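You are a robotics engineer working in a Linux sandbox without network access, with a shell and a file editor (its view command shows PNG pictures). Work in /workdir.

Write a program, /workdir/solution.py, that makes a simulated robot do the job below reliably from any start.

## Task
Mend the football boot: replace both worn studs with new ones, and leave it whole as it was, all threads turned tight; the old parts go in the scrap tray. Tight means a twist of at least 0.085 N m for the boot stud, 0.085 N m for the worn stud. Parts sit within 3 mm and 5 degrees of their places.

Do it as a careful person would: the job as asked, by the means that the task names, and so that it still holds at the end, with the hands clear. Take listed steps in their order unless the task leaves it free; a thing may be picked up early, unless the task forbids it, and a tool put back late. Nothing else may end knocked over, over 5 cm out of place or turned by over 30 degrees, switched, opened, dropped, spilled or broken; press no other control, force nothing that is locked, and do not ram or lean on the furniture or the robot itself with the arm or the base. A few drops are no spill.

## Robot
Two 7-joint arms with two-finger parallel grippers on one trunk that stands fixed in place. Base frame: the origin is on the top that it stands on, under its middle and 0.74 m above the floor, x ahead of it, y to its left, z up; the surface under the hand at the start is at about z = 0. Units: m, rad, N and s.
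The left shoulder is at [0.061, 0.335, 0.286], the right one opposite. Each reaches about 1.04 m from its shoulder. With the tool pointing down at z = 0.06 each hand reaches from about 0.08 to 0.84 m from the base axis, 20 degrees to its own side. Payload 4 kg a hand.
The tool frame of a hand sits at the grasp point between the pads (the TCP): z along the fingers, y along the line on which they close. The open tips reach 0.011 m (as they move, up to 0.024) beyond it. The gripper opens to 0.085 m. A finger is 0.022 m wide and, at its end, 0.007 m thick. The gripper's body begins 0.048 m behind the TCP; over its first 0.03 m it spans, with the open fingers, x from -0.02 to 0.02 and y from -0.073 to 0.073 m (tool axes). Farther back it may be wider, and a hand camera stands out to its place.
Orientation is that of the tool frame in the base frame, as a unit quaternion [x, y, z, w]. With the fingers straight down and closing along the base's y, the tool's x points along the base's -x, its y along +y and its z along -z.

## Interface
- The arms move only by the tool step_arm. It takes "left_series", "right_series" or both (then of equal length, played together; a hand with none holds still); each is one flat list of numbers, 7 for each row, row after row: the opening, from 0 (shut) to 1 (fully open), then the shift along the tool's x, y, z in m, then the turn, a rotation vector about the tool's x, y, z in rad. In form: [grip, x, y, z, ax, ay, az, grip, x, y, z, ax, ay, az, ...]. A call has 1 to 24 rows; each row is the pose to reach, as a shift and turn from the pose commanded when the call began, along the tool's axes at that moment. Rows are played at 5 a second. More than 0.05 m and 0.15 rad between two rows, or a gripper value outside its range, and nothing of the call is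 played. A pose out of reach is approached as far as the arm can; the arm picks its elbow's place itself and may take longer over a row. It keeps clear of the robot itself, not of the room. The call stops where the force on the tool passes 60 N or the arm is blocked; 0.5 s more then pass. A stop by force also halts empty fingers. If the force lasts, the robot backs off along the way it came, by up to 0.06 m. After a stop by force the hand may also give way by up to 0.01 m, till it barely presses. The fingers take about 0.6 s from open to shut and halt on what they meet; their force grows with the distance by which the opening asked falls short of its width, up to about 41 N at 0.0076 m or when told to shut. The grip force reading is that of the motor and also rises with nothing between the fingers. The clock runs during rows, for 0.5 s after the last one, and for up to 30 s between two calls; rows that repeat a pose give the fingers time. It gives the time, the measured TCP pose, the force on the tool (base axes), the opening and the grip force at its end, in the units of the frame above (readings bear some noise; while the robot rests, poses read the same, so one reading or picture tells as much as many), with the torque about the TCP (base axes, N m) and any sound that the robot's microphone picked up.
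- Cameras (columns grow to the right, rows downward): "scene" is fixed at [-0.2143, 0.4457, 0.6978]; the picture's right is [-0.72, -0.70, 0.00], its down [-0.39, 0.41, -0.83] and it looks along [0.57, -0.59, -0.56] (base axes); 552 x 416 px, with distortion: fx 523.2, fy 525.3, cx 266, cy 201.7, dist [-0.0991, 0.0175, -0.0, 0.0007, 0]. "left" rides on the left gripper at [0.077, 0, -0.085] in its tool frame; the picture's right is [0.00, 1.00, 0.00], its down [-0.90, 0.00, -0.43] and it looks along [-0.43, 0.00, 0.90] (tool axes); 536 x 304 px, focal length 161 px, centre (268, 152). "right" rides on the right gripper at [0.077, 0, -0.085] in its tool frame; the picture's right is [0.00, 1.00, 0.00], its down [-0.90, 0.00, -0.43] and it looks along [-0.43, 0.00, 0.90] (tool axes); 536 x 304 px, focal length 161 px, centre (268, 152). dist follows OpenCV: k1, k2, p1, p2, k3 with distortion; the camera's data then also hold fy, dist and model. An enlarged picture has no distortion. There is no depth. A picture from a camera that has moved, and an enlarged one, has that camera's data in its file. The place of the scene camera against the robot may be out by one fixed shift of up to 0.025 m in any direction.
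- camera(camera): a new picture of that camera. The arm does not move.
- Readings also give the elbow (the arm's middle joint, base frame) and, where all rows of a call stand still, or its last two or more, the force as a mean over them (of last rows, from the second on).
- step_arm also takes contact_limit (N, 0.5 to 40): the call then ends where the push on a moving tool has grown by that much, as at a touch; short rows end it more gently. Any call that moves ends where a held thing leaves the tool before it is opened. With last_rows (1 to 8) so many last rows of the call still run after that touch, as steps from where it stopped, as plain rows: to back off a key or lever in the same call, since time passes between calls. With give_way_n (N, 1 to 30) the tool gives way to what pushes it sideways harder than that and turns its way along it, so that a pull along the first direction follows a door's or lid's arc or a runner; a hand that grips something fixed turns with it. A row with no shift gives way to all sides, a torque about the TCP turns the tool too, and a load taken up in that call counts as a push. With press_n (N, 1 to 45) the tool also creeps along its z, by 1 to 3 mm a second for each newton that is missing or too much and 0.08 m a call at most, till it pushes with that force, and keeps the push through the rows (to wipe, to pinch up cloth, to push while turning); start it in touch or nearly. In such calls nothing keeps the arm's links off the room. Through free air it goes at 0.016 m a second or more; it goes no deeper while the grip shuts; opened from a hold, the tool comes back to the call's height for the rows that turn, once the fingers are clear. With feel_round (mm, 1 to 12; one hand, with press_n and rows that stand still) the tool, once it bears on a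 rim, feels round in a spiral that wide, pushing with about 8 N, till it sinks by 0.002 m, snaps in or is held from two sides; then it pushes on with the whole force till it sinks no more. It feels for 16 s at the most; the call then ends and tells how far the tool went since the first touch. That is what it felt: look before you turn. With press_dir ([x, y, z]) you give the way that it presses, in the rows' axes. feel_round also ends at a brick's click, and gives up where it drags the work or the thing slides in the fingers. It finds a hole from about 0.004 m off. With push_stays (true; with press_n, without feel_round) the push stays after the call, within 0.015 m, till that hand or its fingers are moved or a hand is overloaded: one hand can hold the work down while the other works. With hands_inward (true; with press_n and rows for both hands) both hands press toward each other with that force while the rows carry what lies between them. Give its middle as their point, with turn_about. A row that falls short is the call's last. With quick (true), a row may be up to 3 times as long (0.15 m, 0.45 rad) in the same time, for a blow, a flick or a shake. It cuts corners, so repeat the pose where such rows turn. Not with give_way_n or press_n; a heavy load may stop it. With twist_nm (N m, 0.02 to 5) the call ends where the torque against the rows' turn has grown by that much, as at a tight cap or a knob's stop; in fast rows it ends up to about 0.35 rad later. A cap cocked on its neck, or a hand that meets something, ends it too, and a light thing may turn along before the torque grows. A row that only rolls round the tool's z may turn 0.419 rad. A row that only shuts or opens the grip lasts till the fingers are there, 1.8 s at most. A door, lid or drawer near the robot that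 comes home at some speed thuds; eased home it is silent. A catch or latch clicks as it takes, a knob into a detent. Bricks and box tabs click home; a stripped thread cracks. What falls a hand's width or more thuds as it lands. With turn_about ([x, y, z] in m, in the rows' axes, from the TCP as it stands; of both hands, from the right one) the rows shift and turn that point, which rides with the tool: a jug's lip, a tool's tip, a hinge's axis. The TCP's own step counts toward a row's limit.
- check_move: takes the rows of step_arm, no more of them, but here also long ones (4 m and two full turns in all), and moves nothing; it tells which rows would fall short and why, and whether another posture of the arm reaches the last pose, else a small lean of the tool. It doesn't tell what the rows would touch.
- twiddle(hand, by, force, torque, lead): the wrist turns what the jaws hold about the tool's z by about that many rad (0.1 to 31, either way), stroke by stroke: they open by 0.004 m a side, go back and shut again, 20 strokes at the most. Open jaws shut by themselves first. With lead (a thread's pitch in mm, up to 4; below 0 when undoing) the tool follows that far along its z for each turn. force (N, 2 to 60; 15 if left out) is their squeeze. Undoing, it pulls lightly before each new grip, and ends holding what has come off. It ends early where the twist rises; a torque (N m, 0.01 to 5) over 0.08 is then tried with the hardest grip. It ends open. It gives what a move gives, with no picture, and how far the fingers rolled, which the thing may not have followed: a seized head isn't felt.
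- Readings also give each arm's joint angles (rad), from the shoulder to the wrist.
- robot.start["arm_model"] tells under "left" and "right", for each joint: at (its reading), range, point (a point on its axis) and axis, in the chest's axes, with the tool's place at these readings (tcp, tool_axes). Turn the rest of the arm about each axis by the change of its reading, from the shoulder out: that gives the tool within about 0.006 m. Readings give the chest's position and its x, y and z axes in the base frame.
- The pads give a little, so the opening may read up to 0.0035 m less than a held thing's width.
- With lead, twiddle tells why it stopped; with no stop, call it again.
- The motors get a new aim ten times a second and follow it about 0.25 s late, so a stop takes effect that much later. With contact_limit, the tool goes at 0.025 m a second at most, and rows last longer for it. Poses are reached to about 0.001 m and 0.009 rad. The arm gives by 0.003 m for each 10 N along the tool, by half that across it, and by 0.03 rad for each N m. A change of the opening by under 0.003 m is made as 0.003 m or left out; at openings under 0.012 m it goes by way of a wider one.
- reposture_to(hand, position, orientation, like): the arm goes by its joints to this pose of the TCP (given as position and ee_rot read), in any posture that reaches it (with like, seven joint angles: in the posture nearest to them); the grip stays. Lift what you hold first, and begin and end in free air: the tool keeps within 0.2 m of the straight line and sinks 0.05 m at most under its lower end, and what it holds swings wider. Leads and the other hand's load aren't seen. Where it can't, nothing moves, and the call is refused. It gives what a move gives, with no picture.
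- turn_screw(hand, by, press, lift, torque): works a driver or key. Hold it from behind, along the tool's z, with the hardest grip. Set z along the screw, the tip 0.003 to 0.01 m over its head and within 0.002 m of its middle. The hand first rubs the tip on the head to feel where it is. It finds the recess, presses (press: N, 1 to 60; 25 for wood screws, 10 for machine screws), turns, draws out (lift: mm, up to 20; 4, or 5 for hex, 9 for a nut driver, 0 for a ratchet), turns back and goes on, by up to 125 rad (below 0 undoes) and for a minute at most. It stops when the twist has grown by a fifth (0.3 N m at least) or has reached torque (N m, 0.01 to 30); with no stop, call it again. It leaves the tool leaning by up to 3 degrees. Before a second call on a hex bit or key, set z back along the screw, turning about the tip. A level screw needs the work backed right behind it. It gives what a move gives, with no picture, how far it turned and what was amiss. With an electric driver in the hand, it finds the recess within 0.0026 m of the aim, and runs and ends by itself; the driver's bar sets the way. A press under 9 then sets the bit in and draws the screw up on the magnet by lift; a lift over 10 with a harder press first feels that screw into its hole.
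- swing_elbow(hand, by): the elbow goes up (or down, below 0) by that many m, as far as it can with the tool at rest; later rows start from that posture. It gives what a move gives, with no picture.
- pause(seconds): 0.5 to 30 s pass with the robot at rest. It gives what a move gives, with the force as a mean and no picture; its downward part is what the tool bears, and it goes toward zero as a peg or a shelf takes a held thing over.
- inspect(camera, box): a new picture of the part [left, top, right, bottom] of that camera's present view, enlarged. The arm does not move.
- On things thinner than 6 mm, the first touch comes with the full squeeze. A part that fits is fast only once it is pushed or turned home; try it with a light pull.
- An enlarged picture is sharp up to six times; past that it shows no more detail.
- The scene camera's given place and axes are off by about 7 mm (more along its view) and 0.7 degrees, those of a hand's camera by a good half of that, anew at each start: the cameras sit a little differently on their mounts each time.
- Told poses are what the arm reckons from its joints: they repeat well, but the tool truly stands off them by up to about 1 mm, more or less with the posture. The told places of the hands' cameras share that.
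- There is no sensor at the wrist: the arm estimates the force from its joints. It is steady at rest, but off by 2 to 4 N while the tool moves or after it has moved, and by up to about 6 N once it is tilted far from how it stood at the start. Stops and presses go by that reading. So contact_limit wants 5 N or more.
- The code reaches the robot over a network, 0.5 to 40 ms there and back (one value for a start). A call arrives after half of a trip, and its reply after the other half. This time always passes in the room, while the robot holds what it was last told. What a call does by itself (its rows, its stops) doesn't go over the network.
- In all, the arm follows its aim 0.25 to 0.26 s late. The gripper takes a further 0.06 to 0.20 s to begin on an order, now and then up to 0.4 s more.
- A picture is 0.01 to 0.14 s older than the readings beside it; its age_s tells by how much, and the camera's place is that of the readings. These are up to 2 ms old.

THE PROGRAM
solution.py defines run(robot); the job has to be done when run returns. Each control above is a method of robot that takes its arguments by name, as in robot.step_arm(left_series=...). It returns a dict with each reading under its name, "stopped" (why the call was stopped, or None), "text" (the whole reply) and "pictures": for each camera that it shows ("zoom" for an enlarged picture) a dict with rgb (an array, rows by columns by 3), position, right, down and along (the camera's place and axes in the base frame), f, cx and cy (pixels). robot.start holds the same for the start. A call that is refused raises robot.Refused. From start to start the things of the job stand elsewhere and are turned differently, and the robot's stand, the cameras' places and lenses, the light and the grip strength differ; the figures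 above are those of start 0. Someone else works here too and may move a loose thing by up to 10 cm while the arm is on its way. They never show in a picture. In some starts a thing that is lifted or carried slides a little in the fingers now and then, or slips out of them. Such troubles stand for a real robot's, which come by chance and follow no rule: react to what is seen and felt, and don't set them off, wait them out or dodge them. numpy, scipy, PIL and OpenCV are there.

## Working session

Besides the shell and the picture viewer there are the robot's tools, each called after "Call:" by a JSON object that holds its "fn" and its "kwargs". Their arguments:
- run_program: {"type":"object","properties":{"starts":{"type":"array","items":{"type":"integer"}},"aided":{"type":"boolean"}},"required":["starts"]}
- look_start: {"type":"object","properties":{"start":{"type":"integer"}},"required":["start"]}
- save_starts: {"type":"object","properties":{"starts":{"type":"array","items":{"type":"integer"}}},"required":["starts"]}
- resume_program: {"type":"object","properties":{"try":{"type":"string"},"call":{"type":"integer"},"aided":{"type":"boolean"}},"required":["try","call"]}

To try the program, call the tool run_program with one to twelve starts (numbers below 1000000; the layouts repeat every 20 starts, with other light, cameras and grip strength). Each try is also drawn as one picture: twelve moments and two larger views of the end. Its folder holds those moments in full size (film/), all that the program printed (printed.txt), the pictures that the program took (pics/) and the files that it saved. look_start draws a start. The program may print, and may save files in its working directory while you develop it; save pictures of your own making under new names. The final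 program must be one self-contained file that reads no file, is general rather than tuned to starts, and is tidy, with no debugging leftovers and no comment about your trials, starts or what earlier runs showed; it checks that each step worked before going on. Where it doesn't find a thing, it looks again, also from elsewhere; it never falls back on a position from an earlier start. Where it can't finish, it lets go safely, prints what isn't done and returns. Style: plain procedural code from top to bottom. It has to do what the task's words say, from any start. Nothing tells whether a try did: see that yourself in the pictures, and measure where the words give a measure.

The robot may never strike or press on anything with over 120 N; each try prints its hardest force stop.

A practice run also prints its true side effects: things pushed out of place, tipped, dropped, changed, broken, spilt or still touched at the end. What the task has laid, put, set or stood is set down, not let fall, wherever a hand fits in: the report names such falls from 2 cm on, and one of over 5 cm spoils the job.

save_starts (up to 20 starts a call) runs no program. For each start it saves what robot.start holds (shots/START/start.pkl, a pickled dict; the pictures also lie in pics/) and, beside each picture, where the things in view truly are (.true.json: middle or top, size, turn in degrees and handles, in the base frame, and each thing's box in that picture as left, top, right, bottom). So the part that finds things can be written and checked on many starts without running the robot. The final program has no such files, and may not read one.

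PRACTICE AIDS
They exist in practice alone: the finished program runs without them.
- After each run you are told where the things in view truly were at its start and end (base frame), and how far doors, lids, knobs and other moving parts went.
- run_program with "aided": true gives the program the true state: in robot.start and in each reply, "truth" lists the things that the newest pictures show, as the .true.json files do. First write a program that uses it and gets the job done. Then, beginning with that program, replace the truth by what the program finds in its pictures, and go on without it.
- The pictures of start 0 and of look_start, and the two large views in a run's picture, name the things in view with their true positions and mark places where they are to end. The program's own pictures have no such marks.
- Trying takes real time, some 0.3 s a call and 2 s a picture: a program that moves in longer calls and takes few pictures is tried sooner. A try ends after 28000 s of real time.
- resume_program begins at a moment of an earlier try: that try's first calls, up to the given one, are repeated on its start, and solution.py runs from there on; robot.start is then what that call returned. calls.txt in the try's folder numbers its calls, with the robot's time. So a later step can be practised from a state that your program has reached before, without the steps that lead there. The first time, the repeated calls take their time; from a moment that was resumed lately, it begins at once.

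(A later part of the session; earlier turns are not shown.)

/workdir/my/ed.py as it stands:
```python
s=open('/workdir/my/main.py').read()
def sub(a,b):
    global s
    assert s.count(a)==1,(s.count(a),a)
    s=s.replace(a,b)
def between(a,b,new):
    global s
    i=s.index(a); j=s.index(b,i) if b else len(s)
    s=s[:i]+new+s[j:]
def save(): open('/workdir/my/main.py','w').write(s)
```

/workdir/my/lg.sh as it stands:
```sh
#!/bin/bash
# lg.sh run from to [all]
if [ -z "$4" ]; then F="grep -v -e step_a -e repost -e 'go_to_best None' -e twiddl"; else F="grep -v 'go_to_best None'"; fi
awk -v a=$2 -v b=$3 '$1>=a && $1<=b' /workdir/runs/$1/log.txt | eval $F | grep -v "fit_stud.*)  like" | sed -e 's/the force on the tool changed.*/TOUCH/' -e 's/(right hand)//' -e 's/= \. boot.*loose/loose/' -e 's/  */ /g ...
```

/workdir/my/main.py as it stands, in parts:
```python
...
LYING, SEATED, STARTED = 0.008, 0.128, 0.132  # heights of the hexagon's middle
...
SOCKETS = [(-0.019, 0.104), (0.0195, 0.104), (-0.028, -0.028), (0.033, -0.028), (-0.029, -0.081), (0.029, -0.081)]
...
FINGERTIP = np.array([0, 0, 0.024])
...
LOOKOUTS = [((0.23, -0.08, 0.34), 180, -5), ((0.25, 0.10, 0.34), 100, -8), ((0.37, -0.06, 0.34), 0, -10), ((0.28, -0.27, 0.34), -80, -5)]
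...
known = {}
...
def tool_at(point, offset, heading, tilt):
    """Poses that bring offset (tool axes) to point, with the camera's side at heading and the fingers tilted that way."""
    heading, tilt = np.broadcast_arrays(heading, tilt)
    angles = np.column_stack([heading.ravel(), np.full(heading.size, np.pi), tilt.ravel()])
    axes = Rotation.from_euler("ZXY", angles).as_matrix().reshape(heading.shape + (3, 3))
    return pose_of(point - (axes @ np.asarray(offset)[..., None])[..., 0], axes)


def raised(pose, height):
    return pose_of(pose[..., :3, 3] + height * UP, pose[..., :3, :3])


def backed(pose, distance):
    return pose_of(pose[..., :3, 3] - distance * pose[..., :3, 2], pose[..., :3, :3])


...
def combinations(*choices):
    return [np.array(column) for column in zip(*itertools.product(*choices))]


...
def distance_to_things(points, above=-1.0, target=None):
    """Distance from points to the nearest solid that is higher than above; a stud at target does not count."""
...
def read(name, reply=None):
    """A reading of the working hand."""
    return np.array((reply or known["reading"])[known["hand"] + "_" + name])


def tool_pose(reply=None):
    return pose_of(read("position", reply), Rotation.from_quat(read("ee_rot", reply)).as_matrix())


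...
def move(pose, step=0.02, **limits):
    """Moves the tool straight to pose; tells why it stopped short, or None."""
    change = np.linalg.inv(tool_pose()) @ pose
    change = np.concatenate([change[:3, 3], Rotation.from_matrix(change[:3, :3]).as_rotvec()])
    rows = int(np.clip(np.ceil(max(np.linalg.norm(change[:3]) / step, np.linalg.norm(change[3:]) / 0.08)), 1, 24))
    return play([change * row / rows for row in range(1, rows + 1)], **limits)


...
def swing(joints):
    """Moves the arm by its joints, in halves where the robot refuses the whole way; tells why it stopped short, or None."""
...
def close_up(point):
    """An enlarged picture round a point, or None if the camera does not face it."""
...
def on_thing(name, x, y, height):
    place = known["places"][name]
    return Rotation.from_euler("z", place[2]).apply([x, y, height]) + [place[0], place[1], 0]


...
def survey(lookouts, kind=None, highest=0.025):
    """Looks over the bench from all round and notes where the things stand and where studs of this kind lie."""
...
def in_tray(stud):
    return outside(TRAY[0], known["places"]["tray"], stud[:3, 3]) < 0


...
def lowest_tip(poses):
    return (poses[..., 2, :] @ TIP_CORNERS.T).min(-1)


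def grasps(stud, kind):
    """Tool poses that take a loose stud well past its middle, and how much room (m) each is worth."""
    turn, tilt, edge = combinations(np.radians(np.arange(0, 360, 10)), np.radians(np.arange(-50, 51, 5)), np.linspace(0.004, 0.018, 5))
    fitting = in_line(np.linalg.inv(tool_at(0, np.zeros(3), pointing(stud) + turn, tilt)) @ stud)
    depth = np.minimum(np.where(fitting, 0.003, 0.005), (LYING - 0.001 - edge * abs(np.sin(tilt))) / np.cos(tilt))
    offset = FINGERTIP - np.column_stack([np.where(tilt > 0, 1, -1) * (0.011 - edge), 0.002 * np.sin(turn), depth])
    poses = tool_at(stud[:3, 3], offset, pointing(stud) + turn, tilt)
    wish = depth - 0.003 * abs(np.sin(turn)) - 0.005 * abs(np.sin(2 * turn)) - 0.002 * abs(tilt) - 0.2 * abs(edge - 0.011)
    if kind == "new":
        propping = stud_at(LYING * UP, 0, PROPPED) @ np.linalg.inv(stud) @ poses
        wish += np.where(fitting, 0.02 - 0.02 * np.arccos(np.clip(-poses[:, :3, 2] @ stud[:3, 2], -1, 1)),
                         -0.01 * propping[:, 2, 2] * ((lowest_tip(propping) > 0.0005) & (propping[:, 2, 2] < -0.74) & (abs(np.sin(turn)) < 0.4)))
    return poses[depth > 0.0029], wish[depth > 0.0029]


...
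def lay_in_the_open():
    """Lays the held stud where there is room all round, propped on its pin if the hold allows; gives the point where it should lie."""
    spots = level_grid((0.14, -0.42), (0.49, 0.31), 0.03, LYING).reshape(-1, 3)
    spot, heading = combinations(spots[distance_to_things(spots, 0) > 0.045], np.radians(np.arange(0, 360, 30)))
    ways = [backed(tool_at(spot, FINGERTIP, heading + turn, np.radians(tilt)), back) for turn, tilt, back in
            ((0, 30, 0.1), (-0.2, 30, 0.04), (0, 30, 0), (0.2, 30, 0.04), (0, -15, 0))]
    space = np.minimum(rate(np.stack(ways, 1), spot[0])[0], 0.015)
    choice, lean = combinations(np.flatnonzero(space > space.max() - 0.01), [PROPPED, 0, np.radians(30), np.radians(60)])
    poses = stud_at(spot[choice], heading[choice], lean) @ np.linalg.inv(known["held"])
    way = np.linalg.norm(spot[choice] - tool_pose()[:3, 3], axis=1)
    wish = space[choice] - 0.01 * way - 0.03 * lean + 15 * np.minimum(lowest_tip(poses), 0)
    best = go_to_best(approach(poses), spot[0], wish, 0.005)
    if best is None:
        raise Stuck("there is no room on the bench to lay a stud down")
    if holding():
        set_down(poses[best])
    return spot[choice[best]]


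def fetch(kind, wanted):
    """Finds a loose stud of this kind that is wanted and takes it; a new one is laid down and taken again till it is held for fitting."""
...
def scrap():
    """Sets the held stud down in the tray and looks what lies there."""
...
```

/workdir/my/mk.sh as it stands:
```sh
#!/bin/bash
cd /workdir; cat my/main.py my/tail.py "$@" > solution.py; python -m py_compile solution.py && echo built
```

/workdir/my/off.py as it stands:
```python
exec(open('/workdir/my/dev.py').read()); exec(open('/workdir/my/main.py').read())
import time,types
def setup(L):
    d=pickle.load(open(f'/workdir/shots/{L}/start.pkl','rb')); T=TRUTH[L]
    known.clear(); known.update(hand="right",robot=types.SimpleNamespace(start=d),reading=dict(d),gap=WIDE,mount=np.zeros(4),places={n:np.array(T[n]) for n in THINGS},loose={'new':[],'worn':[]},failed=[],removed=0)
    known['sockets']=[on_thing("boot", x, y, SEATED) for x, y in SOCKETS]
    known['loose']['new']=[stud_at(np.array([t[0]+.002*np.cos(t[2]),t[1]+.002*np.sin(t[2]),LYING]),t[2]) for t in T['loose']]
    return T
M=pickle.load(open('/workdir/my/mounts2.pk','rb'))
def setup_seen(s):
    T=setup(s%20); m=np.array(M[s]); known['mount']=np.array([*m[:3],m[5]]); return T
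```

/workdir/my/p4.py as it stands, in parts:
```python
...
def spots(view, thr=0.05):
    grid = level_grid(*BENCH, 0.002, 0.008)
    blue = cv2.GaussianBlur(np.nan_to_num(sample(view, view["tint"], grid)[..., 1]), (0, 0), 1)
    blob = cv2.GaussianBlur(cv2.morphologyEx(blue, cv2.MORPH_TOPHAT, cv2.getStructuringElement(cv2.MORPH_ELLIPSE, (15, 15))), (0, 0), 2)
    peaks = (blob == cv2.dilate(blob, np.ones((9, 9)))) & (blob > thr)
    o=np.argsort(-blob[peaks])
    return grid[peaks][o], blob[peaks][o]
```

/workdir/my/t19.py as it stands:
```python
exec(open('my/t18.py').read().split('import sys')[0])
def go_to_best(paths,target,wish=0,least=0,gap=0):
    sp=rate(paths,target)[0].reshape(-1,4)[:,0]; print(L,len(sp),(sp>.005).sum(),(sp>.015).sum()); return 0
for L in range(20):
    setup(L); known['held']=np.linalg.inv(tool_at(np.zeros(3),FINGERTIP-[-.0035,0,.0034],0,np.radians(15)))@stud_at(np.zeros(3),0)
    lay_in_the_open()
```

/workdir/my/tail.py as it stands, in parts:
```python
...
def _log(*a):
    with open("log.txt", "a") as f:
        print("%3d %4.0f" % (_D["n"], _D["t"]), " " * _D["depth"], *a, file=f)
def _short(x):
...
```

```bash
cd /workdir; python - <<'E'
exec(open('my/ed.py').read())
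sub('np.linspace(0.004, 0.018, 5))','np.linspace(0.004, 0.018, 8))')
sub('''-0.01 * propping[:, 2, 2] * ((lowest_tip(propping) > 0.0005) & (propping[:, 2, 2] < -0.74) & (abs(np.sin(turn)) < 0.4)))''',
'''0.012 * propping[:, 2, 2] ** 4 * (lowest_tip(propping) > 0) * (abs(np.sin(turn)) < 0.4))''')
sub('''    spot, heading = combinations(spots[distance_to_things(spots, 0) > 0.045], np.radians(np.arange(0, 360, 30)))
    ways = [backed(tool_at(spot, FINGERTIP, heading + turn, np.radians(tilt)), back) for turn, tilt, back in
            ((0, 30, 0.1), (-0.2, 30, 0.04), (0, 30, 0), (0.2, 30, 0.04), (0, -15, 0))]
''','''    spot, heading, side = combinations(spots[distance_to_things(spots, 0) > 0.04], np.radians(np.arange(0, 360, 20)), (1, -1))
    ways = [backed(tool_at(spot, FINGERTIP, heading + turn + (side < 0) * np.pi, side * np.radians(27)), back)
            for turn, back in ((0, 0.1), (-0.15, 0.04), (0, 0), (0.15, 0.04))]
''')
save()
E
sed -i 's/FINGERTIP-\[-.0035,0,.0034\],0,np.radians(15)/FINGERTIP-[.003,0,.0034],0,np.radians(30)/' my/t19.py
python my/t18.py 0 8 12 15 17 18; python my/t19.py | tr '\n' ';'
```

```text
0 [r14 s1 tilt0 held x3.0 depth5.0 mis90] lay P(380.0 -270.0 8.0 h-120 l-0) tilt0 5s [r17 s1 tilt25 held x-1.0 depth3.1 mis65] lay P(380.0 -270.0 8.0 h-120 l-50) tilt25 6s [r15 s1 tilt30 held x-3.0 depth3.0 mis6]
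0 [r16 s1 tilt-35 held x5.0 depth4.3 mis90] lay P(260.0 -300.0 8.0 h100 l-0) tilt35 5s [r26 s1 tilt40 held x-5.0 depth4.1 mis50] lay P(320.0 -300.0 8.0 h100 l-50) tilt10 5s [r36 s1 tilt35 held x-3.0 depth2.9 mis1]
8 [r8 s1 tilt10 held x-5.0 depth5.0 mis100] lay P(350.0 -390.0 8.0 h120 l-50) tilt60 5s [r22 s1 tilt25 held x-1.0 depth3.0 mis11]
8 [r12 s1 tilt-15 held x7.0 depth5.0 mis90] lay P(290.0 -300.0 8.0 h-80 l-0) tilt15 4s [r14 s1 tilt35 held x-3.0 depth2.9 mis55] lay P(290.0 -300.0 8.0 h-80 l-50) tilt15 4s [r16 s1 tilt35 held x-5.0 depth3.0 mis1]
12 [r5 s1 tilt25 held x-7.0 depth5.0 mis115] lay P(410.0 -210.0 8.0 h-100 l-0) tilt25 7s [r15 s1 tilt-40 held x5.0 depth4.1 mis50] lay P(410.0 -210.0 8.0 h-120 l-50) tilt10 6s [r17 s1 tilt-35 held x3.0 depth2.9 mis1]
12 [r-2 s1 tilt10 held x-7.0 depth5.0 mis100] lay P(440.0 -60.0 8.0 h-100 l-50) tilt60 7s [r34 s1 tilt35 held x-3.0 depth2.9 mis1]
15 [r10 s1 tilt30 held x-7.0 depth5.0 mis90] lay P(410.0 -270.0 8.0 h60 l-0) tilt30 5s [r32 s1 tilt45 held x-7.0 depth5.0 mis45] lay P(410.0 -270.0 8.0 h100 l-50) tilt5 5s [r36 s1 tilt35 held x-3.0 depth2.9 mis1]
15 [r7 s1 tilt-35 held x3.0 depth2.9 mis55] lay P(350.0 -210.0 8.0 h-120 l-50) tilt15 6s [r18 s1 tilt-25 held x1.0 depth3.0 mis11]
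17 [r23 s1 tilt-35 held x3.0 depth2.9 mis55] lay P(380.0 -330.0 8.0 h140 l-50) tilt15 4s [r19 s1 tilt-35 held x3.0 depth2.9 mis1]
17 [r12 s1 tilt-35 held x3.0 depth2.9 mis125] lay P(380.0 -300.0 8.0 h-60 l-0) tilt35 4s [r18 s1 tilt25 held x-1.0 depth3.1 mis65] lay P(380.0 -300.0 8.0 h-60 l-50) tilt25 4s [r15 s1 tilt30 held x-7.0 depth3.0 mis6]
18 [r16 s1 tilt35 held x-7.0 depth5.0 mis90] lay P(320.0 -300.0 8.0 h-140 l-0) tilt35 6s [r22 s1 tilt-25 held x1.0 depth3.1 mis65] lay P(320.0 -300.0 8.0 h-100 l-50) tilt25 7s [r41 s1 tilt5 held x1.0 depth5.0 mis41] lay P(320.0 -300.0 8.0 h-80 l-50) tilt1 6s [r15 s1 tilt35 held x-5.0 depth3.0 mis1]
18 [r2 s1 tilt-45 held x7.0 depth5.0 mis45] lay P(380.0 -270.0 8.0 h140 l-50) tilt5 7s [r19 s1 tilt-35 held x3.0 depth2.9 mis1]
0 949 137 93;1 1504 428 337;2 1280 346 231;3 987 159 99;4 1719 455 366;5 2103 734 596;6 1977 750 648;7 1713 612 504;8 806 104 73;9 1194 242 185;10 1712 594 483;11 1471 357 269;12 1510 441 322;13 1057 175 113;14 1783 596 491;15 1101 302 245;16 1563 365 273;17 765 93 67;18 1446 325 257;19 1538 429 306;
```

```bash
cd /workdir; python - <<'E'
exec(open('my/ed.py').read())
sub('np.where(fitting, 0.02 - 0.02 *','np.where(fitting, 0.03 - 0.02 *')
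save()
E
cat > my/x4.py <<'E'
def mend():
    swing([0, -0.2, 0, 0.9, 0, 0.9, read("joint angles")[6]])
    known["hand"] = "right"
    move(raised(tool_pose(), max(0, 0.38 - tool_pose()[2, 3])))
    survey(LOOKOUTS)
    known["sockets"] = [on_thing("boot", x, y, SEATED) for x, y in SOCKETS]
    for _ in range(2):
        fetch("new", lambda stud: not in_tray(stud))
        _log("HELD", _short(known["held"]))
        close_up((tool_pose() @ known["held"])[:3, 3])
        scrap()
E
my/mk.sh my/x4.py
```

```text
built
```

Call:
{"fn": "run_program", "kwargs": {"starts": [32,31,20,28], "aided": true}}

```text
start 32: the program ran to its end; ended at 457 s after 225 calls; force stops 0; side effects: none; picture: runs/021_start32/film.png
truly, at the start (base frame, m): boot stud middle [0.315, -0.167, 0.008], turned 144.0 degrees; boot stud middle [0.322, 0.104, 0.13], turned 180.0 degrees; boot stud middle [0.274, -0.028, 0.13], turned 180.0 degrees; boot stud middle [0.278, -0.159, 0.008], turned -127.0 degrees; boot stud middle [0.273, -0.081, 0.13], turned 180.0 degrees; boot stud middle [0.331, -0.081, 0.13], turned 180.0 degrees; worn stud middle [0.283, 0.104, 0.127], turned 180.0 degrees; worn stud middle [0.335, -0.028, 0.127], turned 180.0 degrees; scrap tin top [0.275, 0.245, 0.004], turned -90.0 degrees; stud chart middle [0.627, -0.082, 0.133], turned -103.0 degrees; scrap tray middle [0.275, 0.245, 0.014], turned -90.0 degrees; stud holder middle [0.285, -0.215, 0.011], turned -90.0 degrees; dubbin can middle [0.69, -0.48, 0.039], turned -90.0 degrees
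truly, at the end (base frame, m): boot stud middle [0.287, 0.268, 0.015], turned -180.0 degrees; boot stud middle [0.322, 0.104, 0.13], turned 180.0 degrees; boot stud middle [0.274, -0.028, 0.13], turned 180.0 degrees; boot stud middle [0.263, 0.22, 0.015], turned -120.0 degrees; boot stud middle [0.273, -0.081, 0.13], turned 180.0 degrees; boot stud middle [0.331, -0.081, 0.13], turned 180.0 degrees; worn stud middle [0.283, 0.104, 0.127], turned 180.0 degrees; worn stud middle [0.335, -0.028, 0.127], turned 180.0 degrees; scrap tin top [0.275, 0.245, 0.004], turned -90.0 degrees; scrap tray middle [0.275, 0.245, 0.014], turned -90.0 degrees

start 31: the program ran to its end; ended at 994 s after 505 calls; force stops 1, the hardest at 60 N; side effects: none; picture: runs/021_start31/film.png
truly, at the start (base frame, m): boot stud middle [0.245, -0.109, 0.008], turned 132.0 degrees; boot stud middle [0.321, 0.104, 0.13], turned 180.0 degrees; boot stud middle [0.274, -0.028, 0.13], turned 180.0 degrees; boot stud middle [0.238, 0.058, 0.008], turned -1.0 degrees; boot stud middle [0.273, -0.081, 0.13], turned 180.0 degrees; boot stud middle [0.331, -0.081, 0.13], turned 180.0 degrees; worn stud middle [0.283, 0.104, 0.127], turned 180.0 degrees; worn stud middle [0.335, -0.028, 0.127], turned 180.0 degrees; scrap tin top [0.275, 0.245, 0.004], turned -90.0 degrees; stud holder middle [0.32, -0.093, 0.011], turned -95.0 degrees; scrap tray middle [0.275, 0.245, 0.014], turned -90.0 degrees; stud chart middle [0.588, 0.058, 0.133], turned -93.0 degrees
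truly, at the end (base frame, m): boot stud middle [0.352, -0.272, 0.01], turned -89.0 degrees; boot stud middle [0.321, 0.104, 0.13], turned 180.0 degrees; boot stud middle [0.274, -0.028, 0.13], turned 180.0 degrees; boot stud middle [0.238, 0.064, 0.008], turned 2.0 degrees; boot stud middle [0.273, -0.081, 0.13], turned 180.0 degrees; boot stud middle [0.331, -0.081, 0.13], turned 180.0 degrees; worn stud middle [0.283, 0.104, 0.127], turned 180.0 degrees; worn stud middle [0.335, -0.028, 0.127], turned 180.0 degrees; scrap tin top [0.275, 0.245, 0.004], turned -90.0 degrees; scrap tray middle [0.275, 0.245, 0.014], turned -90.0 degrees; stud holder middle [0.32, -0.093, 0.011], turned -95.0 degrees; stud chart middle [0.588, 0.058, 0.133], turned -93.0 degrees
Not done: no loose new stud can be found and taken

start 20: the program ran to its end; ended at 934 s after 508 calls; force stops 0; side effects: none; picture: runs/021_start20/film.png
truly, at the start (base frame, m): boot stud middle [0.409, -0.151, 0.008], turned 122.0 degrees; boot stud middle [0.322, 0.104, 0.13], turned 180.0 degrees; boot stud middle [0.274, -0.028, 0.13], turned 180.0 degrees; boot stud middle [0.33, -0.142, 0.008], turned -92.0 degrees; boot stud middle [0.273, -0.081, 0.13], turned 180.0 degrees; boot stud middle [0.331, -0.081, 0.13], turned 180.0 degrees; worn stud middle [0.283, 0.104, 0.127], turned 180.0 degrees; worn stud middle [0.335, -0.028, 0.127], turned 180.0 degrees; scrap tin top [0.303, 0.198, 0.004], turned -6.0 degrees; scrap tray middle [0.303, 0.198, 0.014], turned -6.0 degrees; stud chart middle [0.554, -0.131, 0.133], turned -88.0 degrees; stud holder middle [0.285, -0.215, 0.011], turned -90.0 degrees
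truly, at the end (base frame, m): boot stud middle [0.332, 0.198, 0.015], turned 118.0 degrees; boot stud middle [0.322, 0.104, 0.13], turned 180.0 degrees; boot stud middle [0.274, -0.028, 0.13], turned 180.0 degrees; boot stud middle [0.35, -0.297, 0.01], turned 149.0 degrees; boot stud middle [0.273, -0.081, 0.13], turned 180.0 degrees; boot stud middle [0.331, -0.081, 0.13], turned 180.0 degrees; worn stud middle [0.283, 0.104, 0.127], turned 180.0 degrees; worn stud middle [0.335, -0.028, 0.127], turned 180.0 degrees; scrap tin top [0.303, 0.198, 0.004], turned -6.0 degrees; scrap tray middle [0.303, 0.198, 0.014], turned -6.0 degrees; stud chart middle [0.554, -0.131, 0.133], turned -88.0 degrees; bundle of soles middle [0.691, 0.45, 0.012], turned -6.0 degrees
Not done: no loose new stud can be found and taken

start 28: the program ran to its end; ended at 664 s after 371 calls; force stops 0; side effects: none; picture: runs/021_start28/film.png
truly, at the start (base frame, m): boot stud middle [0.122, 0.023, 0.008], turned -80.0 degrees; boot stud middle [0.272, 0.104, 0.13], turned 180.0 degrees; boot stud middle [0.224, -0.028, 0.13], turned 180.0 degrees; boot stud middle [0.253, -0.272, 0.008], turned -107.0 degrees; boot stud middle [0.223, -0.081, 0.13], turned 180.0 degrees; boot stud middle [0.281, -0.081, 0.13], turned 180.0 degrees; worn stud middle [0.233, 0.104, 0.127], turned 180.0 degrees; worn stud middle [0.285, -0.028, 0.127], turned 180.0 degrees; scrap tin top [0.225, 0.245, 0.004], turned -90.0 degrees; stud chart middle [0.492, 0.022, 0.133], turned -111.0 degrees; scrap tray middle [0.225, 0.245, 0.014], turned -90.0 degrees; stud holder middle [0.235, -0.215, 0.011], turned -90.0 degrees
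truly, at the end (base frame, m): boot stud middle [0.253, 0.226, 0.012], turned 119.0 degrees; boot stud middle [0.272, 0.104, 0.13], turned 180.0 degrees; boot stud middle [0.224, -0.028, 0.13], turned 180.0 degrees; boot stud middle [0.257, -0.274, 0.008], turned -101.0 degrees; boot stud middle [0.223, -0.081, 0.13], turned 180.0 degrees; boot stud middle [0.281, -0.081, 0.13], turned 180.0 degrees; worn stud middle [0.233, 0.104, 0.127], turned 180.0 degrees; worn stud middle [0.285, -0.028, 0.127], turned 180.0 degrees; scrap tin top [0.225, 0.245, 0.004], turned -90.0 degrees; stud chart middle [0.492, 0.022, 0.133], turned -111.0 degrees; scrap tray middle [0.225, 0.245, 0.014], turned -90.0 degrees; bundle of soles middle [0.641, 0.45, 0.012], turned -6.0 degrees
Not done: no loose new stud can be found and taken
```

```bash
cd /workdir/my; W=170 ./lg.sh 021_start32 0 300 | grep -v "fit_stud.*like 0.[0-3]" | head -70
```

```text
 2 5 > survey .
 11 23 < survey loose 
 11 23 > fetch new .
 11 23 > survey . new 0.025
 14 39 < fit_stud new [0.2780 -0.1600 0.0080] = (P(280.9 -161.1 8.0 h-38 l-0),0.511) TRUE boot [0.278, -0.159, 0.008] y-127.0 t90 like 0.95 0.06
 15 39 < fit_stud new [0.3160 -0.1680 0.0080] = (P(314.5 -169.4 8.0 h-126 l-0),0.532) TRUE boot [0.315, -0.167, 0.008] y144.0 t90 like 0.89 0.07
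 35 61 < survey loose P(280.9 -161.1 8.0 h-38 l-0) P(314.5 -169.4 8.0 h-126 l-0) P(343.2 131.6 24.0 h10 l-54)
 35 61 > take P(280.9 -161.1 8.0 h-38 l-0) new
 37 72 < go_to_best [0.2809 -0.1611 0.0080] . = 3280 of 3456 room 2 tool P(281.4 -160.7 28.2 h122 l70) q [ 0.2 0.3 0. 2.3 -0.5 0.7 -0.8]
 38 72 < fit_stud new [0.2809 -0.1611 0.0080] = (P(279.8 -158.9 8.0 h-36 l-0),0.668) TRUE boot [0.278, -0.159, 0.008] y-127.0 t90 like 0.68 0.03
 41 76 < fit_stud new [0.2798 -0.1589 0.0080] = (P(280.0 -159.3 8.0 h-36 l-0),0.591) TRUE boot [0.278, -0.159, 0.008] y-127.0 t90 like 0.61 0.03
 46 88 < take = True 
 46 88 > lay_in_the_open
 47 94 < go_to_best [0.1400 -0.4200 0.0080] . = 2613 of 6112 room 24 tool P(380.2 -270.3 28.5 h120 l70) q [-0.2 0.5 0. 2. -0.3 0.9 -0.6]
 52 108 < lay_in_the_open = [0.3800 -0.2700 0.0080] 
 53 108 < fit_stud new [0.3800 -0.2700 0.0080] = (P(380.6 -269.1 8.0 h-46 l-0),0.611) TRUE boot [0.379, -0.269, 0.008] y-135.0 t90 like 0.65 0.04
 53 108 > take P(380.6 -269.1 8.0 h-46 l-0) new
 56 119 < go_to_best [0.3806 -0.2691 0.0080] . = 89 of 3456 room 19 tool P(373.9 -262.2 27.0 h134 l55) q [ 1. 0.5 -0. 2.4 -2.1 -0.7 0.4]
 57 119 < fit_stud new [0.3806 -0.2691 0.0080] = (P(380.5 -270.5 8.0 h-46 l-0),0.538) TRUE boot [0.379, -0.269, 0.008] y-135.0 t90 like 0.98 0.04
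 60 124 < fit_stud new [0.3805 -0.2705 0.0080] = (P(381.1 -270.6 8.0 h-46 l-0),0.657) TRUE boot [0.379, -0.269, 0.008] y-135.0 t90 like 0.94 0.06
 65 135 < take = True 
 65 135 > lay_in_the_open
 71 148 < go_to_best [0.1400 -0.4200 0.0080] . = 1948 of 6112 room 41 tool P(318.4 -308.6 28.1 h80 l75) q [-0.3 0.2 0. 2.4 -0.5 0.6 -1. ]
 76 161 < lay_in_the_open = [0.3200 -0.3000 0.0080] 
 77 161 < fit_stud new [0.3200 -0.3000 0.0080] = (P(319.9 -300.1 8.0 h-98 l-54),0.473) TRUE boot [0.32, -0.299, 0.01] y170.0 t35 like 0.83 0.05
 77 161 > take P(319.9 -300.1 8.0 h-98 l-54) new
 79 170 < go_to_best [0.3199 -0.3001 0.0080] . = 89 of 3456 room 20 tool P(321.2 -290.6 27.0 h82 l55) q [ 0.8 0.6 0.1 2. 0.4 1.1 -2.7]
 80 170 < fit_stud new [0.3199 -0.3001 0.0080] = (P(319.8 -300.2 8.0 h-102 l-54),0.500) TRUE boot [0.32, -0.299, 0.01] y170.0 t35 like 0.87 0.06
 83 175 < fit_stud new [0.3198 -0.3002 0.0080] = (P(320.0 -300.7 8.0 h-100 l-54),0.519) TRUE boot [0.32, -0.299, 0.01] y170.0 t35 like 0.89 0.06
 88 186 < take = True 
 88 186 < fetch = True 
 88 186 HELD P(-3.3 -0.0 21.4 h-180 l89)
 89 186 > scrap
100 207 < scrap = None 
100 207 > fetch new .
100 207 > survey . new 0.025
104 221 < fit_stud new [0.3140 -0.1700 0.0080] = (P(314.9 -169.4 8.0 h-128 l-0),0.491) TRUE boot [0.315, -0.167, 0.008] y144.0 t90 like 0.87 0.08
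107 221 < fit_stud new [0.2660 0.2280 0.0120] = (P(265.5 225.5 12.0 h94 l-54),0.473) TRUE boot [0.263, 0.22, 0.015] y-120.0 t0 like 0.77 0.09
126 244 < survey loose P(314.9 -169.4 8.0 h-128 l-0) P(265.5 225.5 12.0 h94 l-54) P(494.2 113.2 8.0 h58 l-0)
126 244 > take P(494.2 113.2 8.0 h58 l-0) new
130 262 < go_to_best [0.4942 0.1132 0.0080] . = 92 of 3456 room 26 tool P(489.7 106.0 26.4 h-122 l45) q [ 0.6 0.7 -0. 2.2 0.6 -0.6 -0.2]
131 262 < take = False 
131 262 > take P(314.9 -169.4 8.0 h-128 l-0) new
134 275 < go_to_best [0.3149 -0.1694 0.0080] . = 2187 of 3456 room 3 tool P(313.6 -169.4 28.2 h-88 l70) q [ 0.1 0.3 -0. 2.4 -0.7 0.6 2.1]
135 275 < fit_stud new [0.3149 -0.1694 0.0080] = (P(311.8 -169.2 8.0 h-126 l-0),0.604) TRUE boot [0.315, -0.167, 0.008] y144.0 t90 like 0.88 0.11
138 280 < fit_stud new [0.3118 -0.1692 0.0080] = (P(312.0 -169.6 8.0 h-126 l-0),0.625) TRUE boot [0.315, -0.167, 0.008] y144.0 t90 like 0.80 0.15
143 291 < take = True 
143 291 > lay_in_the_open
144 297 < go_to_best [0.1400 -0.4200 0.0080] . = 3405 of 5944 room 33 tool P(410.0 -210.1 28.0 h-100 l70) q [-0.1 0.4 -0. 2.2 -0.6 0.6 1.9]
149 311 < lay_in_the_open = [0.4100 -0.2100 0.0080] 
150 311 < fit_stud new [0.4100 -0.2100 0.0080] = (P(402.1 -214.1 8.0 h-114 l-0),0.456) TRUE boot [0.404, -0.213, 0.008] y158.0 t102 like 0.94 0.06
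150 311 > take P(402.1 -214.1 8.0 h-114 l-0) new
151 319 < go_to_best [0.4021 -0.2141 0.0080] . = 1733 of 3456 room 23 tool P(405.7 -205.9 26.5 h-114 l50) q [0.7 0.9 0. 1.3 0.3 1.5 0.4]
152 319 < fit_stud new [0.4021 -0.2141 0.0080] = (P(400.1 -217.8 8.0 h-116 l12),0.544) TRUE boot [0.404, -0.213, 0.008] y158.0 t102 like 0.91 0.05
155 324 < fit_stud new [0.4001 -0.2178 0.0080] = (P(397.7 -222.4 8.0 h74 l12),0.423) TRUE boot [0.404, -0.213, 0.008] y158.0 t102 like 0.94 0.04
157 328 < take = False 
157 328 > survey . new 0.025
162 336 < fit_stud new [0.4060 -0.2140 0.0080] = (P(403.9 -216.1 8.0 h-112 l12),0.497) TRUE boot [0.404, -0.213, 0.008] y158.0 t102 like 0.80 0.02
165 336 < fit_stud new [0.2660 0.2320 0.0120] = (P(267.3 228.5 12.0 h46 l-54),0.466) TRUE boot [0.263, 0.22, 0.015] y-120.0 t0 like 0.77 0.11
179 357 < survey loose P(403.9 -216.1 8.0 h-112 l12) P(267.3 228.5 12.0 h46 l-54)
179 357 > take P(403.9 -216.1 8.0 h-112 l12) new
182 370 < go_to_best [0.4039 -0.2161 0.0080] . = 95 of 3456 room 21 tool P(408.5 -204.7 24.9 h68 l40) q [ 0.8 1.1 0.1 1.1 0.3 1.7 -2.8]
183 370 < fit_stud new [0.4039 -0.2161 0.0080] = (P(403.5 -215.9 8.0 h-112 l12),0.574) TRUE boot [0.404, -0.213, 0.008] y158.0 t102 like 0.89 0.07
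186 375 < fit_stud new [0.4035 -0.2159 0.0080] = (P(403.7 -216.0 8.0 h-112 l12),0.624) TRUE boot [0.404, -0.213, 0.008] y158.0 t102 like 0.93 0.06
191 386 < take = True 
191 386 > lay_in_the_open
193 395 < go_to_best [0.1400 -0.4200 0.0080] . = 4388 of 6004 room 23 tool P(438.3 -129.5 27.7 h80 l78) q [ 0.3 0.4 0. 2. -0.3 0.6 -1.8]
198 408 < lay_in_the_open = [0.4400 -0.1200 0.0080] 
199 408 < fit_stud new [0.4400 -0.1200 0.0080] = (P(440.9 -119.4 8.0 h-102 l-54),0.496) TRUE boot [0.44, -0.119, 0.01] y170.0 t35 like 0.88 0.05
199 408 > take P(440.9 -119.4 8.0 h-102 l-54) new
```

```bash
cd /workdir/my; for r in 20 28 31; do echo == $r; W=150 ./lg.sh 021_start$r 0 600 | grep -e "take" -e "lay_in" -e HELD | head -40; done
```

```text
== 20
 34 57 > take P(407.2 -148.1 8.0 h-150 l-0) new
 42 76 < take = False 
 42 76 > take P(336.6 -143.5 8.0 h-0 l-0) new
 54 99 < take = False 
 83 132 > take P(333.9 -144.8 8.0 h-10 l12) new
 93 158 < take = False 
 93 158 > take P(430.9 -200.1 8.0 h-160 l-0) new
103 187 < take = True 
103 187 > lay_in_the_open
109 206 < lay_in_the_open = [0.3800 -0.3300 0.0080] 
110 206 > take P(380.9 -328.1 8.0 h138 l-0) new
120 228 < take = True 
120 228 > lay_in_the_open
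126 252 < lay_in_the_open = [0.3800 -0.3600 0.0080] 
127 252 > take P(381.6 -357.8 8.0 h118 l-54) new
138 278 < take = True 
138 278 HELD P(-2.5 0.0 21.7 h180 l89)
180 333 > take P(339.2 -142.1 8.0 h-6 l12) new
194 369 < take = False 
227 404 > take P(336.6 -142.8 8.0 h-10 l12) new
238 431 < take = True 
238 431 > lay_in_the_open
244 449 < lay_in_the_open = [0.3500 -0.3000 0.0080] 
245 449 > take P(348.9 -302.1 8.0 h-60 l12) new
255 469 < take = True 
255 469 > lay_in_the_open
261 487 < lay_in_the_open = [0.3500 -0.3000 0.0080] 
262 487 > take P(349.9 -300.5 8.0 h-80 l-0) new
272 512 < take = True 
272 512 > lay_in_the_open
279 533 < lay_in_the_open = [0.3500 -0.3000 0.0080] 
280 533 > take P(348.8 -298.4 8.0 h-122 l-54) new
287 550 < take = False 
287 550 > take P(259.6 130.5 24.0 h-88 l-54) new
290 557 < take = False 
316 595 > take P(349.6 -294.1 8.0 h-120 l-54) new
324 621 < take = False 
324 621 > take P(347.6 130.5 24.0 h-40 l-54) new
328 629 < take = False 
357 662 > take P(350.9 -294.4 8.0 h-122 l-54) new
== 28
 31 56 > take P(126.6 21.5 8.0 h8 l-0) new
 44 91 < take = True 
 44 91 > lay_in_the_open
 56 123 < lay_in_the_open = [0.3500 -0.3900 0.0080] 
 57 123 > take P(350.5 -390.4 8.0 h120 l-54) new
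 71 157 < take = True 
 71 157 HELD P(-1.3 0.0 21.3 h-180 l79)
107 210 > take P(253.9 -276.4 8.0 h-18 l-0) new
116 233 < take = False 
143 272 > take P(252.2 -276.1 8.0 h-18 l-0) new
153 299 < take = False 
153 299 > take P(206.6 124.2 24.0 h-104 l-54) new
157 310 < take = False 
182 339 > take P(253.9 -276.2 8.0 h-14 l12) new
192 366 < take = False 
219 403 > take P(256.6 -276.5 8.0 h-18 l-0) new
236 442 < take = False 
236 442 > take P(485.2 245.8 97.0 h134 l-0) new
236 442 < take = False 
257 473 > take P(256.9 -278.7 8.0 h-12 l12) new
260 483 < take = False 
287 514 > take P(257.5 -278.1 8.0 h-14 l12) new
298 540 < take = False 
325 572 > take P(257.9 -278.1 8.0 h-12 l12) new
334 598 < take = False 
361 636 > take P(257.2 -277.4 8.0 h-18 l-0) new
364 648 < take = False 
364 648 > take P(484.9 244.2 97.0 h134 l-0) new
370 662 < take = False 
== 31
 34 57 > take P(248.2 -114.1 8.0 h-140 l-0) new
 49 93 < take = False 
 49 93 > take P(343.2 120.5 24.0 h-46 l-54) new
 54 104 < take = False 
 54 104 > take P(241.6 58.6 8.0 h108 l12) new
 65 130 < take = False 
 90 158 > take P(218.9 -309.1 8.0 h-126 l-0) new
 93 169 < take = False 
 93 169 > take P(-10.1 211.5 8.0 h148 l-0) new
 97 179 < take = False 
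 97 179 > take P(234.6 -129.4 8.0 h-36 l12) new
109 206 < take = True 
109 206 > lay_in_the_open
120 235 < lay_in_the_open = [0.2000 -0.2100 0.0080] 
121 235 > take P(191.2 -212.7 8.0 h-32 l12) new
131 256 < take = True 
131 256 > lay_in_the_open
137 276 < lay_in_the_open = [0.2900 -0.3000 0.0080] 
138 276 > take P(289.5 -301.8 8.0 h-80 l12) new
148 295 < take = True 
148 295 > lay_in_the_open
154 315 < lay_in_the_open = [0.2900 -0.3000 0.0080] 
155 315 > take P(289.2 -300.8 8.0 h-80 l-0) new
168 345 < take = True 
168 345 > lay_in_the_open
175 369 < lay_in_the_open = [0.3500 -0.2700 0.0080] 
176 369 > take P(239.5 58.5 8.0 h110 l12) new
187 396 < take = False 
187 396 > take P(259.6 120.9 24.0 h-92 l-54) new
189 400 < take = False 
213 427 > take P(356.9 -276.8 8.0 h-124 l-54) new
216 441 < take = False 
216 441 > take P(240.5 62.5 8.0 h110 l-0) new
228 467 < take = False 
228 467 > take P(508.8 113.9 52.5 h48 l-0) new
237 487 < take = False 
265 522 > take P(355.6 -277.4 8.0 h-124 l-54) new
276 551 < take = False 
276 551 > take P(212.6 -310.1 8.0 h-114 l-0) new
283 568 < take = False 
```

```bash
cd /workdir/my; W=170 ./lg.sh 021_start20 34 54 all; W=170 ./lg.sh 021_start20 83 93 all; W=170 ./lg.sh 021_start20 280 287 all;  W=170 ./lg.sh 021_start20 316 324 all
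```

```text
 34 57 < survey loose P(407.2 -148.1 8.0 h-150 l-0) P(336.6 -143.5 8.0 h-0 l-0)
 34 57 > take P(407.2 -148.1 8.0 h-150 l-0) new
 35 63 - step_a 279.6 -269.6 340.1 g27.6 F [0.1, 0.6, -1.2] 
 36 67 - repost 399.8 -139.3 126.3 g27.6 F [-0.7, 0.0, 1.0] 
 36 67 < go_to_best [0.4072 -0.1481 0.0080] . = 920 of 3456 room 12 tool P(404.1 -146.8 26.8 h120 l85) q [ 0.6 0.4 0. 2. 0.1 0.7 -1.7]
 37 67 < fit_stud new [0.4072 -0.1481 0.0080] = (P(407.4 -152.2 8.0 h-148 l-0),0.597) TRUE boot [0.409, -0.151, 0.008] y122.0 t90 like 0.95 0.07
 38 68 - step_a 399.9 -143.5 127.0 g27.6 F [-0.2, 0.3, -0.3] 
 39 72 - step_a 402.4 -148.5 56.6 g27.6 F [-0.2, 0.6, 0.6] 
 41 73 - step_a 402.7 -149.3 63.0 g27.6 F [-0.8, 0.5, -1.9] 
 42 76 - step_a 399.8 -143.3 127.3 g27.6 F [-1.3, -0.2, -0.6] 
 42 76 < take = False 
 42 76 > take P(336.6 -143.5 8.0 h-0 l-0) new
 43 80 - repost 330.5 -187.5 100.7 g27.6 F [0.0, 0.9, -1.0] 
 44 82 - repost 338.7 -206.1 109.6 g27.6 F [0.3, 1.0, -1.3] 
 44 82 < go_to_best [0.3366 -0.1435 0.0080] . = 2598 of 3456 room 17 tool P(338.6 -148.7 27.6 h90 l55) q [-0.2 0.5 0. 2.4 -1. 0.7 -0.5]
 45 82 < fit_stud new [0.3366 -0.1435 0.0080] = (P(330.8 -143.0 8.0 h-0 l-0),0.556) TRUE boot [0.33, -0.142, 0.008] y-92.0 t90 like 0.74 0.00
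 46 86 - repost 333.0 -205.4 109.4 g27.6 F [2.2, -0.3, -1.7] 
 46 86 < go_to_best [0.3308 -0.1430 0.0080] . = 2598 of 3456 room 16 tool P(332.8 -148.2 27.6 h90 l55) q [-0.2 0.5 0. 2.4 -1. 0.7 -0.5]
 47 86 < fit_stud new [0.3308 -0.1430 0.0080] = (P(331.0 -142.6 8.0 h-0 l-0),0.539) TRUE boot [0.33, -0.142, 0.008] y-92.0 t90 like 0.72 0.00
 48 87 - step_a 333.1 -205.2 109.4 g27.6 F [2.2, -0.3, -1.7] 
 49 90 - step_a 333.1 -164.9 52.1 g27.6 F [1.5, 0.1, -0.1] 
 50 90 < fit_stud new [0.3310 -0.1426 0.0080] = (P(331.5 -142.2 8.0 h-2 l-0),0.625) TRUE boot [0.33, -0.142, 0.008] y-92.0 t90 like 0.67 0.00
 51 93 - step_a 332.2 -150.3 33.6 g28.0 F [-0.5, -2.1, 2.7] 
 52 95 - step_a 332.8 -149.6 33.4 g28.0 F [0.3, -0.6, 0.8] stopped in row 5 : TOUCH
 53 95 - step_a 333.7 -153.1 38.6 g27.6 F [1.4, -0.4, -2.2] 
 54 99 - step_a 330.4 -205.0 109.2 g27.6 F [0.3, -0.1, -1.0] 
 54 99 < take = False 
 54 99 > survey . new 0.025
 83 132 < survey loose P(430.9 -200.1 8.0 h-160 l-0) P(259.5 130.5 24.0 h-88 l-54) P(333.9 -144.8 8.0 h-10 l12)
 83 132 > take P(333.9 -144.8 8.0 h-10 l12) new
 84 139 - step_a 360.1 -329.9 320.3 g28.4 F [0.7, -0.5, -0.4] 
 85 144 - repost 345.0 -198.7 113.8 g28.4 F [0.4, 0.0, 0.9] 
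 85 144 < go_to_best [0.3339 -0.1448 0.0080] . = 2794 of 3456 room 16 tool P(336.7 -149.8 27.3 h100 l60) q [-0.1 0.4 0. 2.3 -0.8 0.8 -0.6]
 86 144 < fit_stud new [0.3339 -0.1448 0.0080] = (P(332.2 -140.9 8.0 h-6 l12),0.563) TRUE boot [0.331, -0.141, 0.008] y-97.0 t102 like 0.62 0.01
 87 145 - step_a 347.5 -194.6 113.5 g28.4 F [-0.7, -0.8, 1.0] 
 88 148 - step_a 339.7 -160.1 53.6 g28.4 F [-0.8, -1.1, 1.4] 
 89 148 < fit_stud new [0.3322 -0.1409 0.0080] = (P(332.4 -140.0 8.0 h-8 l12),0.542) TRUE boot [0.331, -0.141, 0.008] y-97.0 t102 like 0.61 0.01
 90 152 - step_a 335.0 -147.1 32.9 g28.8 F [0.0, -1.0, 2.1] 
 91 153 - step_a 335.2 -146.4 31.2 g28.8 F [0.2, -0.7, -0.2] stopped in row 6 : TOUCH
 92 154 - step_a 336.2 -148.7 37.5 g28.4 F [0.7, 0.3, -1.7] 
 93 158 - step_a 346.4 -193.6 114.0 g28.4 F [1.4, -0.2, -2.1] 
 93 158 < take = False 
 93 158 > take P(430.9 -200.1 8.0 h-160 l-0) new
280 533 < fit_stud new [0.3500 -0.3000 0.0080] = (P(348.8 -298.4 8.0 h-122 l-54),0.441) TRUE boot [0.35, -0.297, 0.01] y149.0 t35 like 0.76 0.06
280 533 > take P(348.8 -298.4 8.0 h-122 l-54) new
281 541 - repost 384.2 -241.2 108.5 g27.6 F [-1.9, 0.6, 1.5] 
281 541 < go_to_best [0.3488 -0.2984 0.0080] . = 89 of 3456 room 19 tool P(353.9 -290.2 27.0 h58 l55) q [ 0.5 0.7 0. 1.7 0.3 1.3 -2.8]
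282 541 < fit_stud new [0.3488 -0.2984 0.0080] = (P(349.3 -298.5 8.0 h-120 l-54),0.435) TRUE boot [0.35, -0.297, 0.01] y149.0 t35 like 0.84 0.05
283 542 - step_a 382.7 -240.9 109.6 g27.6 F [-0.2, 0.6, 0.3] 
284 545 - step_a 362.5 -275.2 50.3 g27.6 F [-1.3, 0.5, 2.1] 
285 545 < fit_stud new [0.3493 -0.2985 0.0080] = (P(350.5 -296.9 8.0 h-86 l-90),0.345) TRUE boot [0.35, -0.297, 0.01] y149.0 t35 like 0.86 0.07
286 547 - step_a 364.6 -273.4 57.5 g27.6 F [-2.1, -0.6, -0.3] 
287 550 - step_a 382.7 -240.7 109.3 g27.6 F [-2.3, 0.3, -0.2] 
287 550 < take = False 
287 550 > take P(259.6 130.5 24.0 h-88 l-54) new
316 595 < survey loose P(349.6 -294.1 8.0 h-120 l-54) P(347.6 130.5 24.0 h-40 l-54)
316 595 > take P(349.6 -294.1 8.0 h-120 l-54) new
317 603 - step_a 279.9 -270.0 340.1 g27.6 F [0.0, 1.0, 0.8] 
318 611 - repost 378.1 -244.3 113.8 g27.6 F [-1.7, 0.8, 1.7] 
318 611 < go_to_best [0.3496 -0.2941 0.0080] . = 1739 of 3456 room 21 tool P(353.6 -287.3 27.7 h-120 l60) q [ 0.5 0.6 -0. 1.8 0.3 1.2 0.4]
319 611 < fit_stud new [0.3496 -0.2941 0.0080] = (P(351.8 -296.5 8.0 h-126 l-54),0.486) TRUE boot [0.35, -0.297, 0.01] y149.0 t35 like 0.91 0.04
320 613 - step_a 386.6 -249.8 114.9 g27.6 F [-2.1, 1.1, -0.3] 
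321 616 - step_a 364.5 -277.7 53.6 g27.6 F [0.1, 0.7, 1.2] 
322 616 < fit_stud new [0.3518 -0.2965 0.0080] = (P(350.0 -298.3 8.0 h-134 l-54),0.404) TRUE boot [0.35, -0.297, 0.01] y149.0 t35 like 0.93 0.04
323 618 - step_a 366.9 -276.1 59.9 g27.6 F [-1.5, 0.2, 0.5] 
324 621 - step_a 386.4 -249.8 114.8 g27.6 F [-2.1, 0.5, -0.9] 
324 621 < take = False 
324 621 > take P(347.6 130.5 24.0 h-40 l-54) new
```

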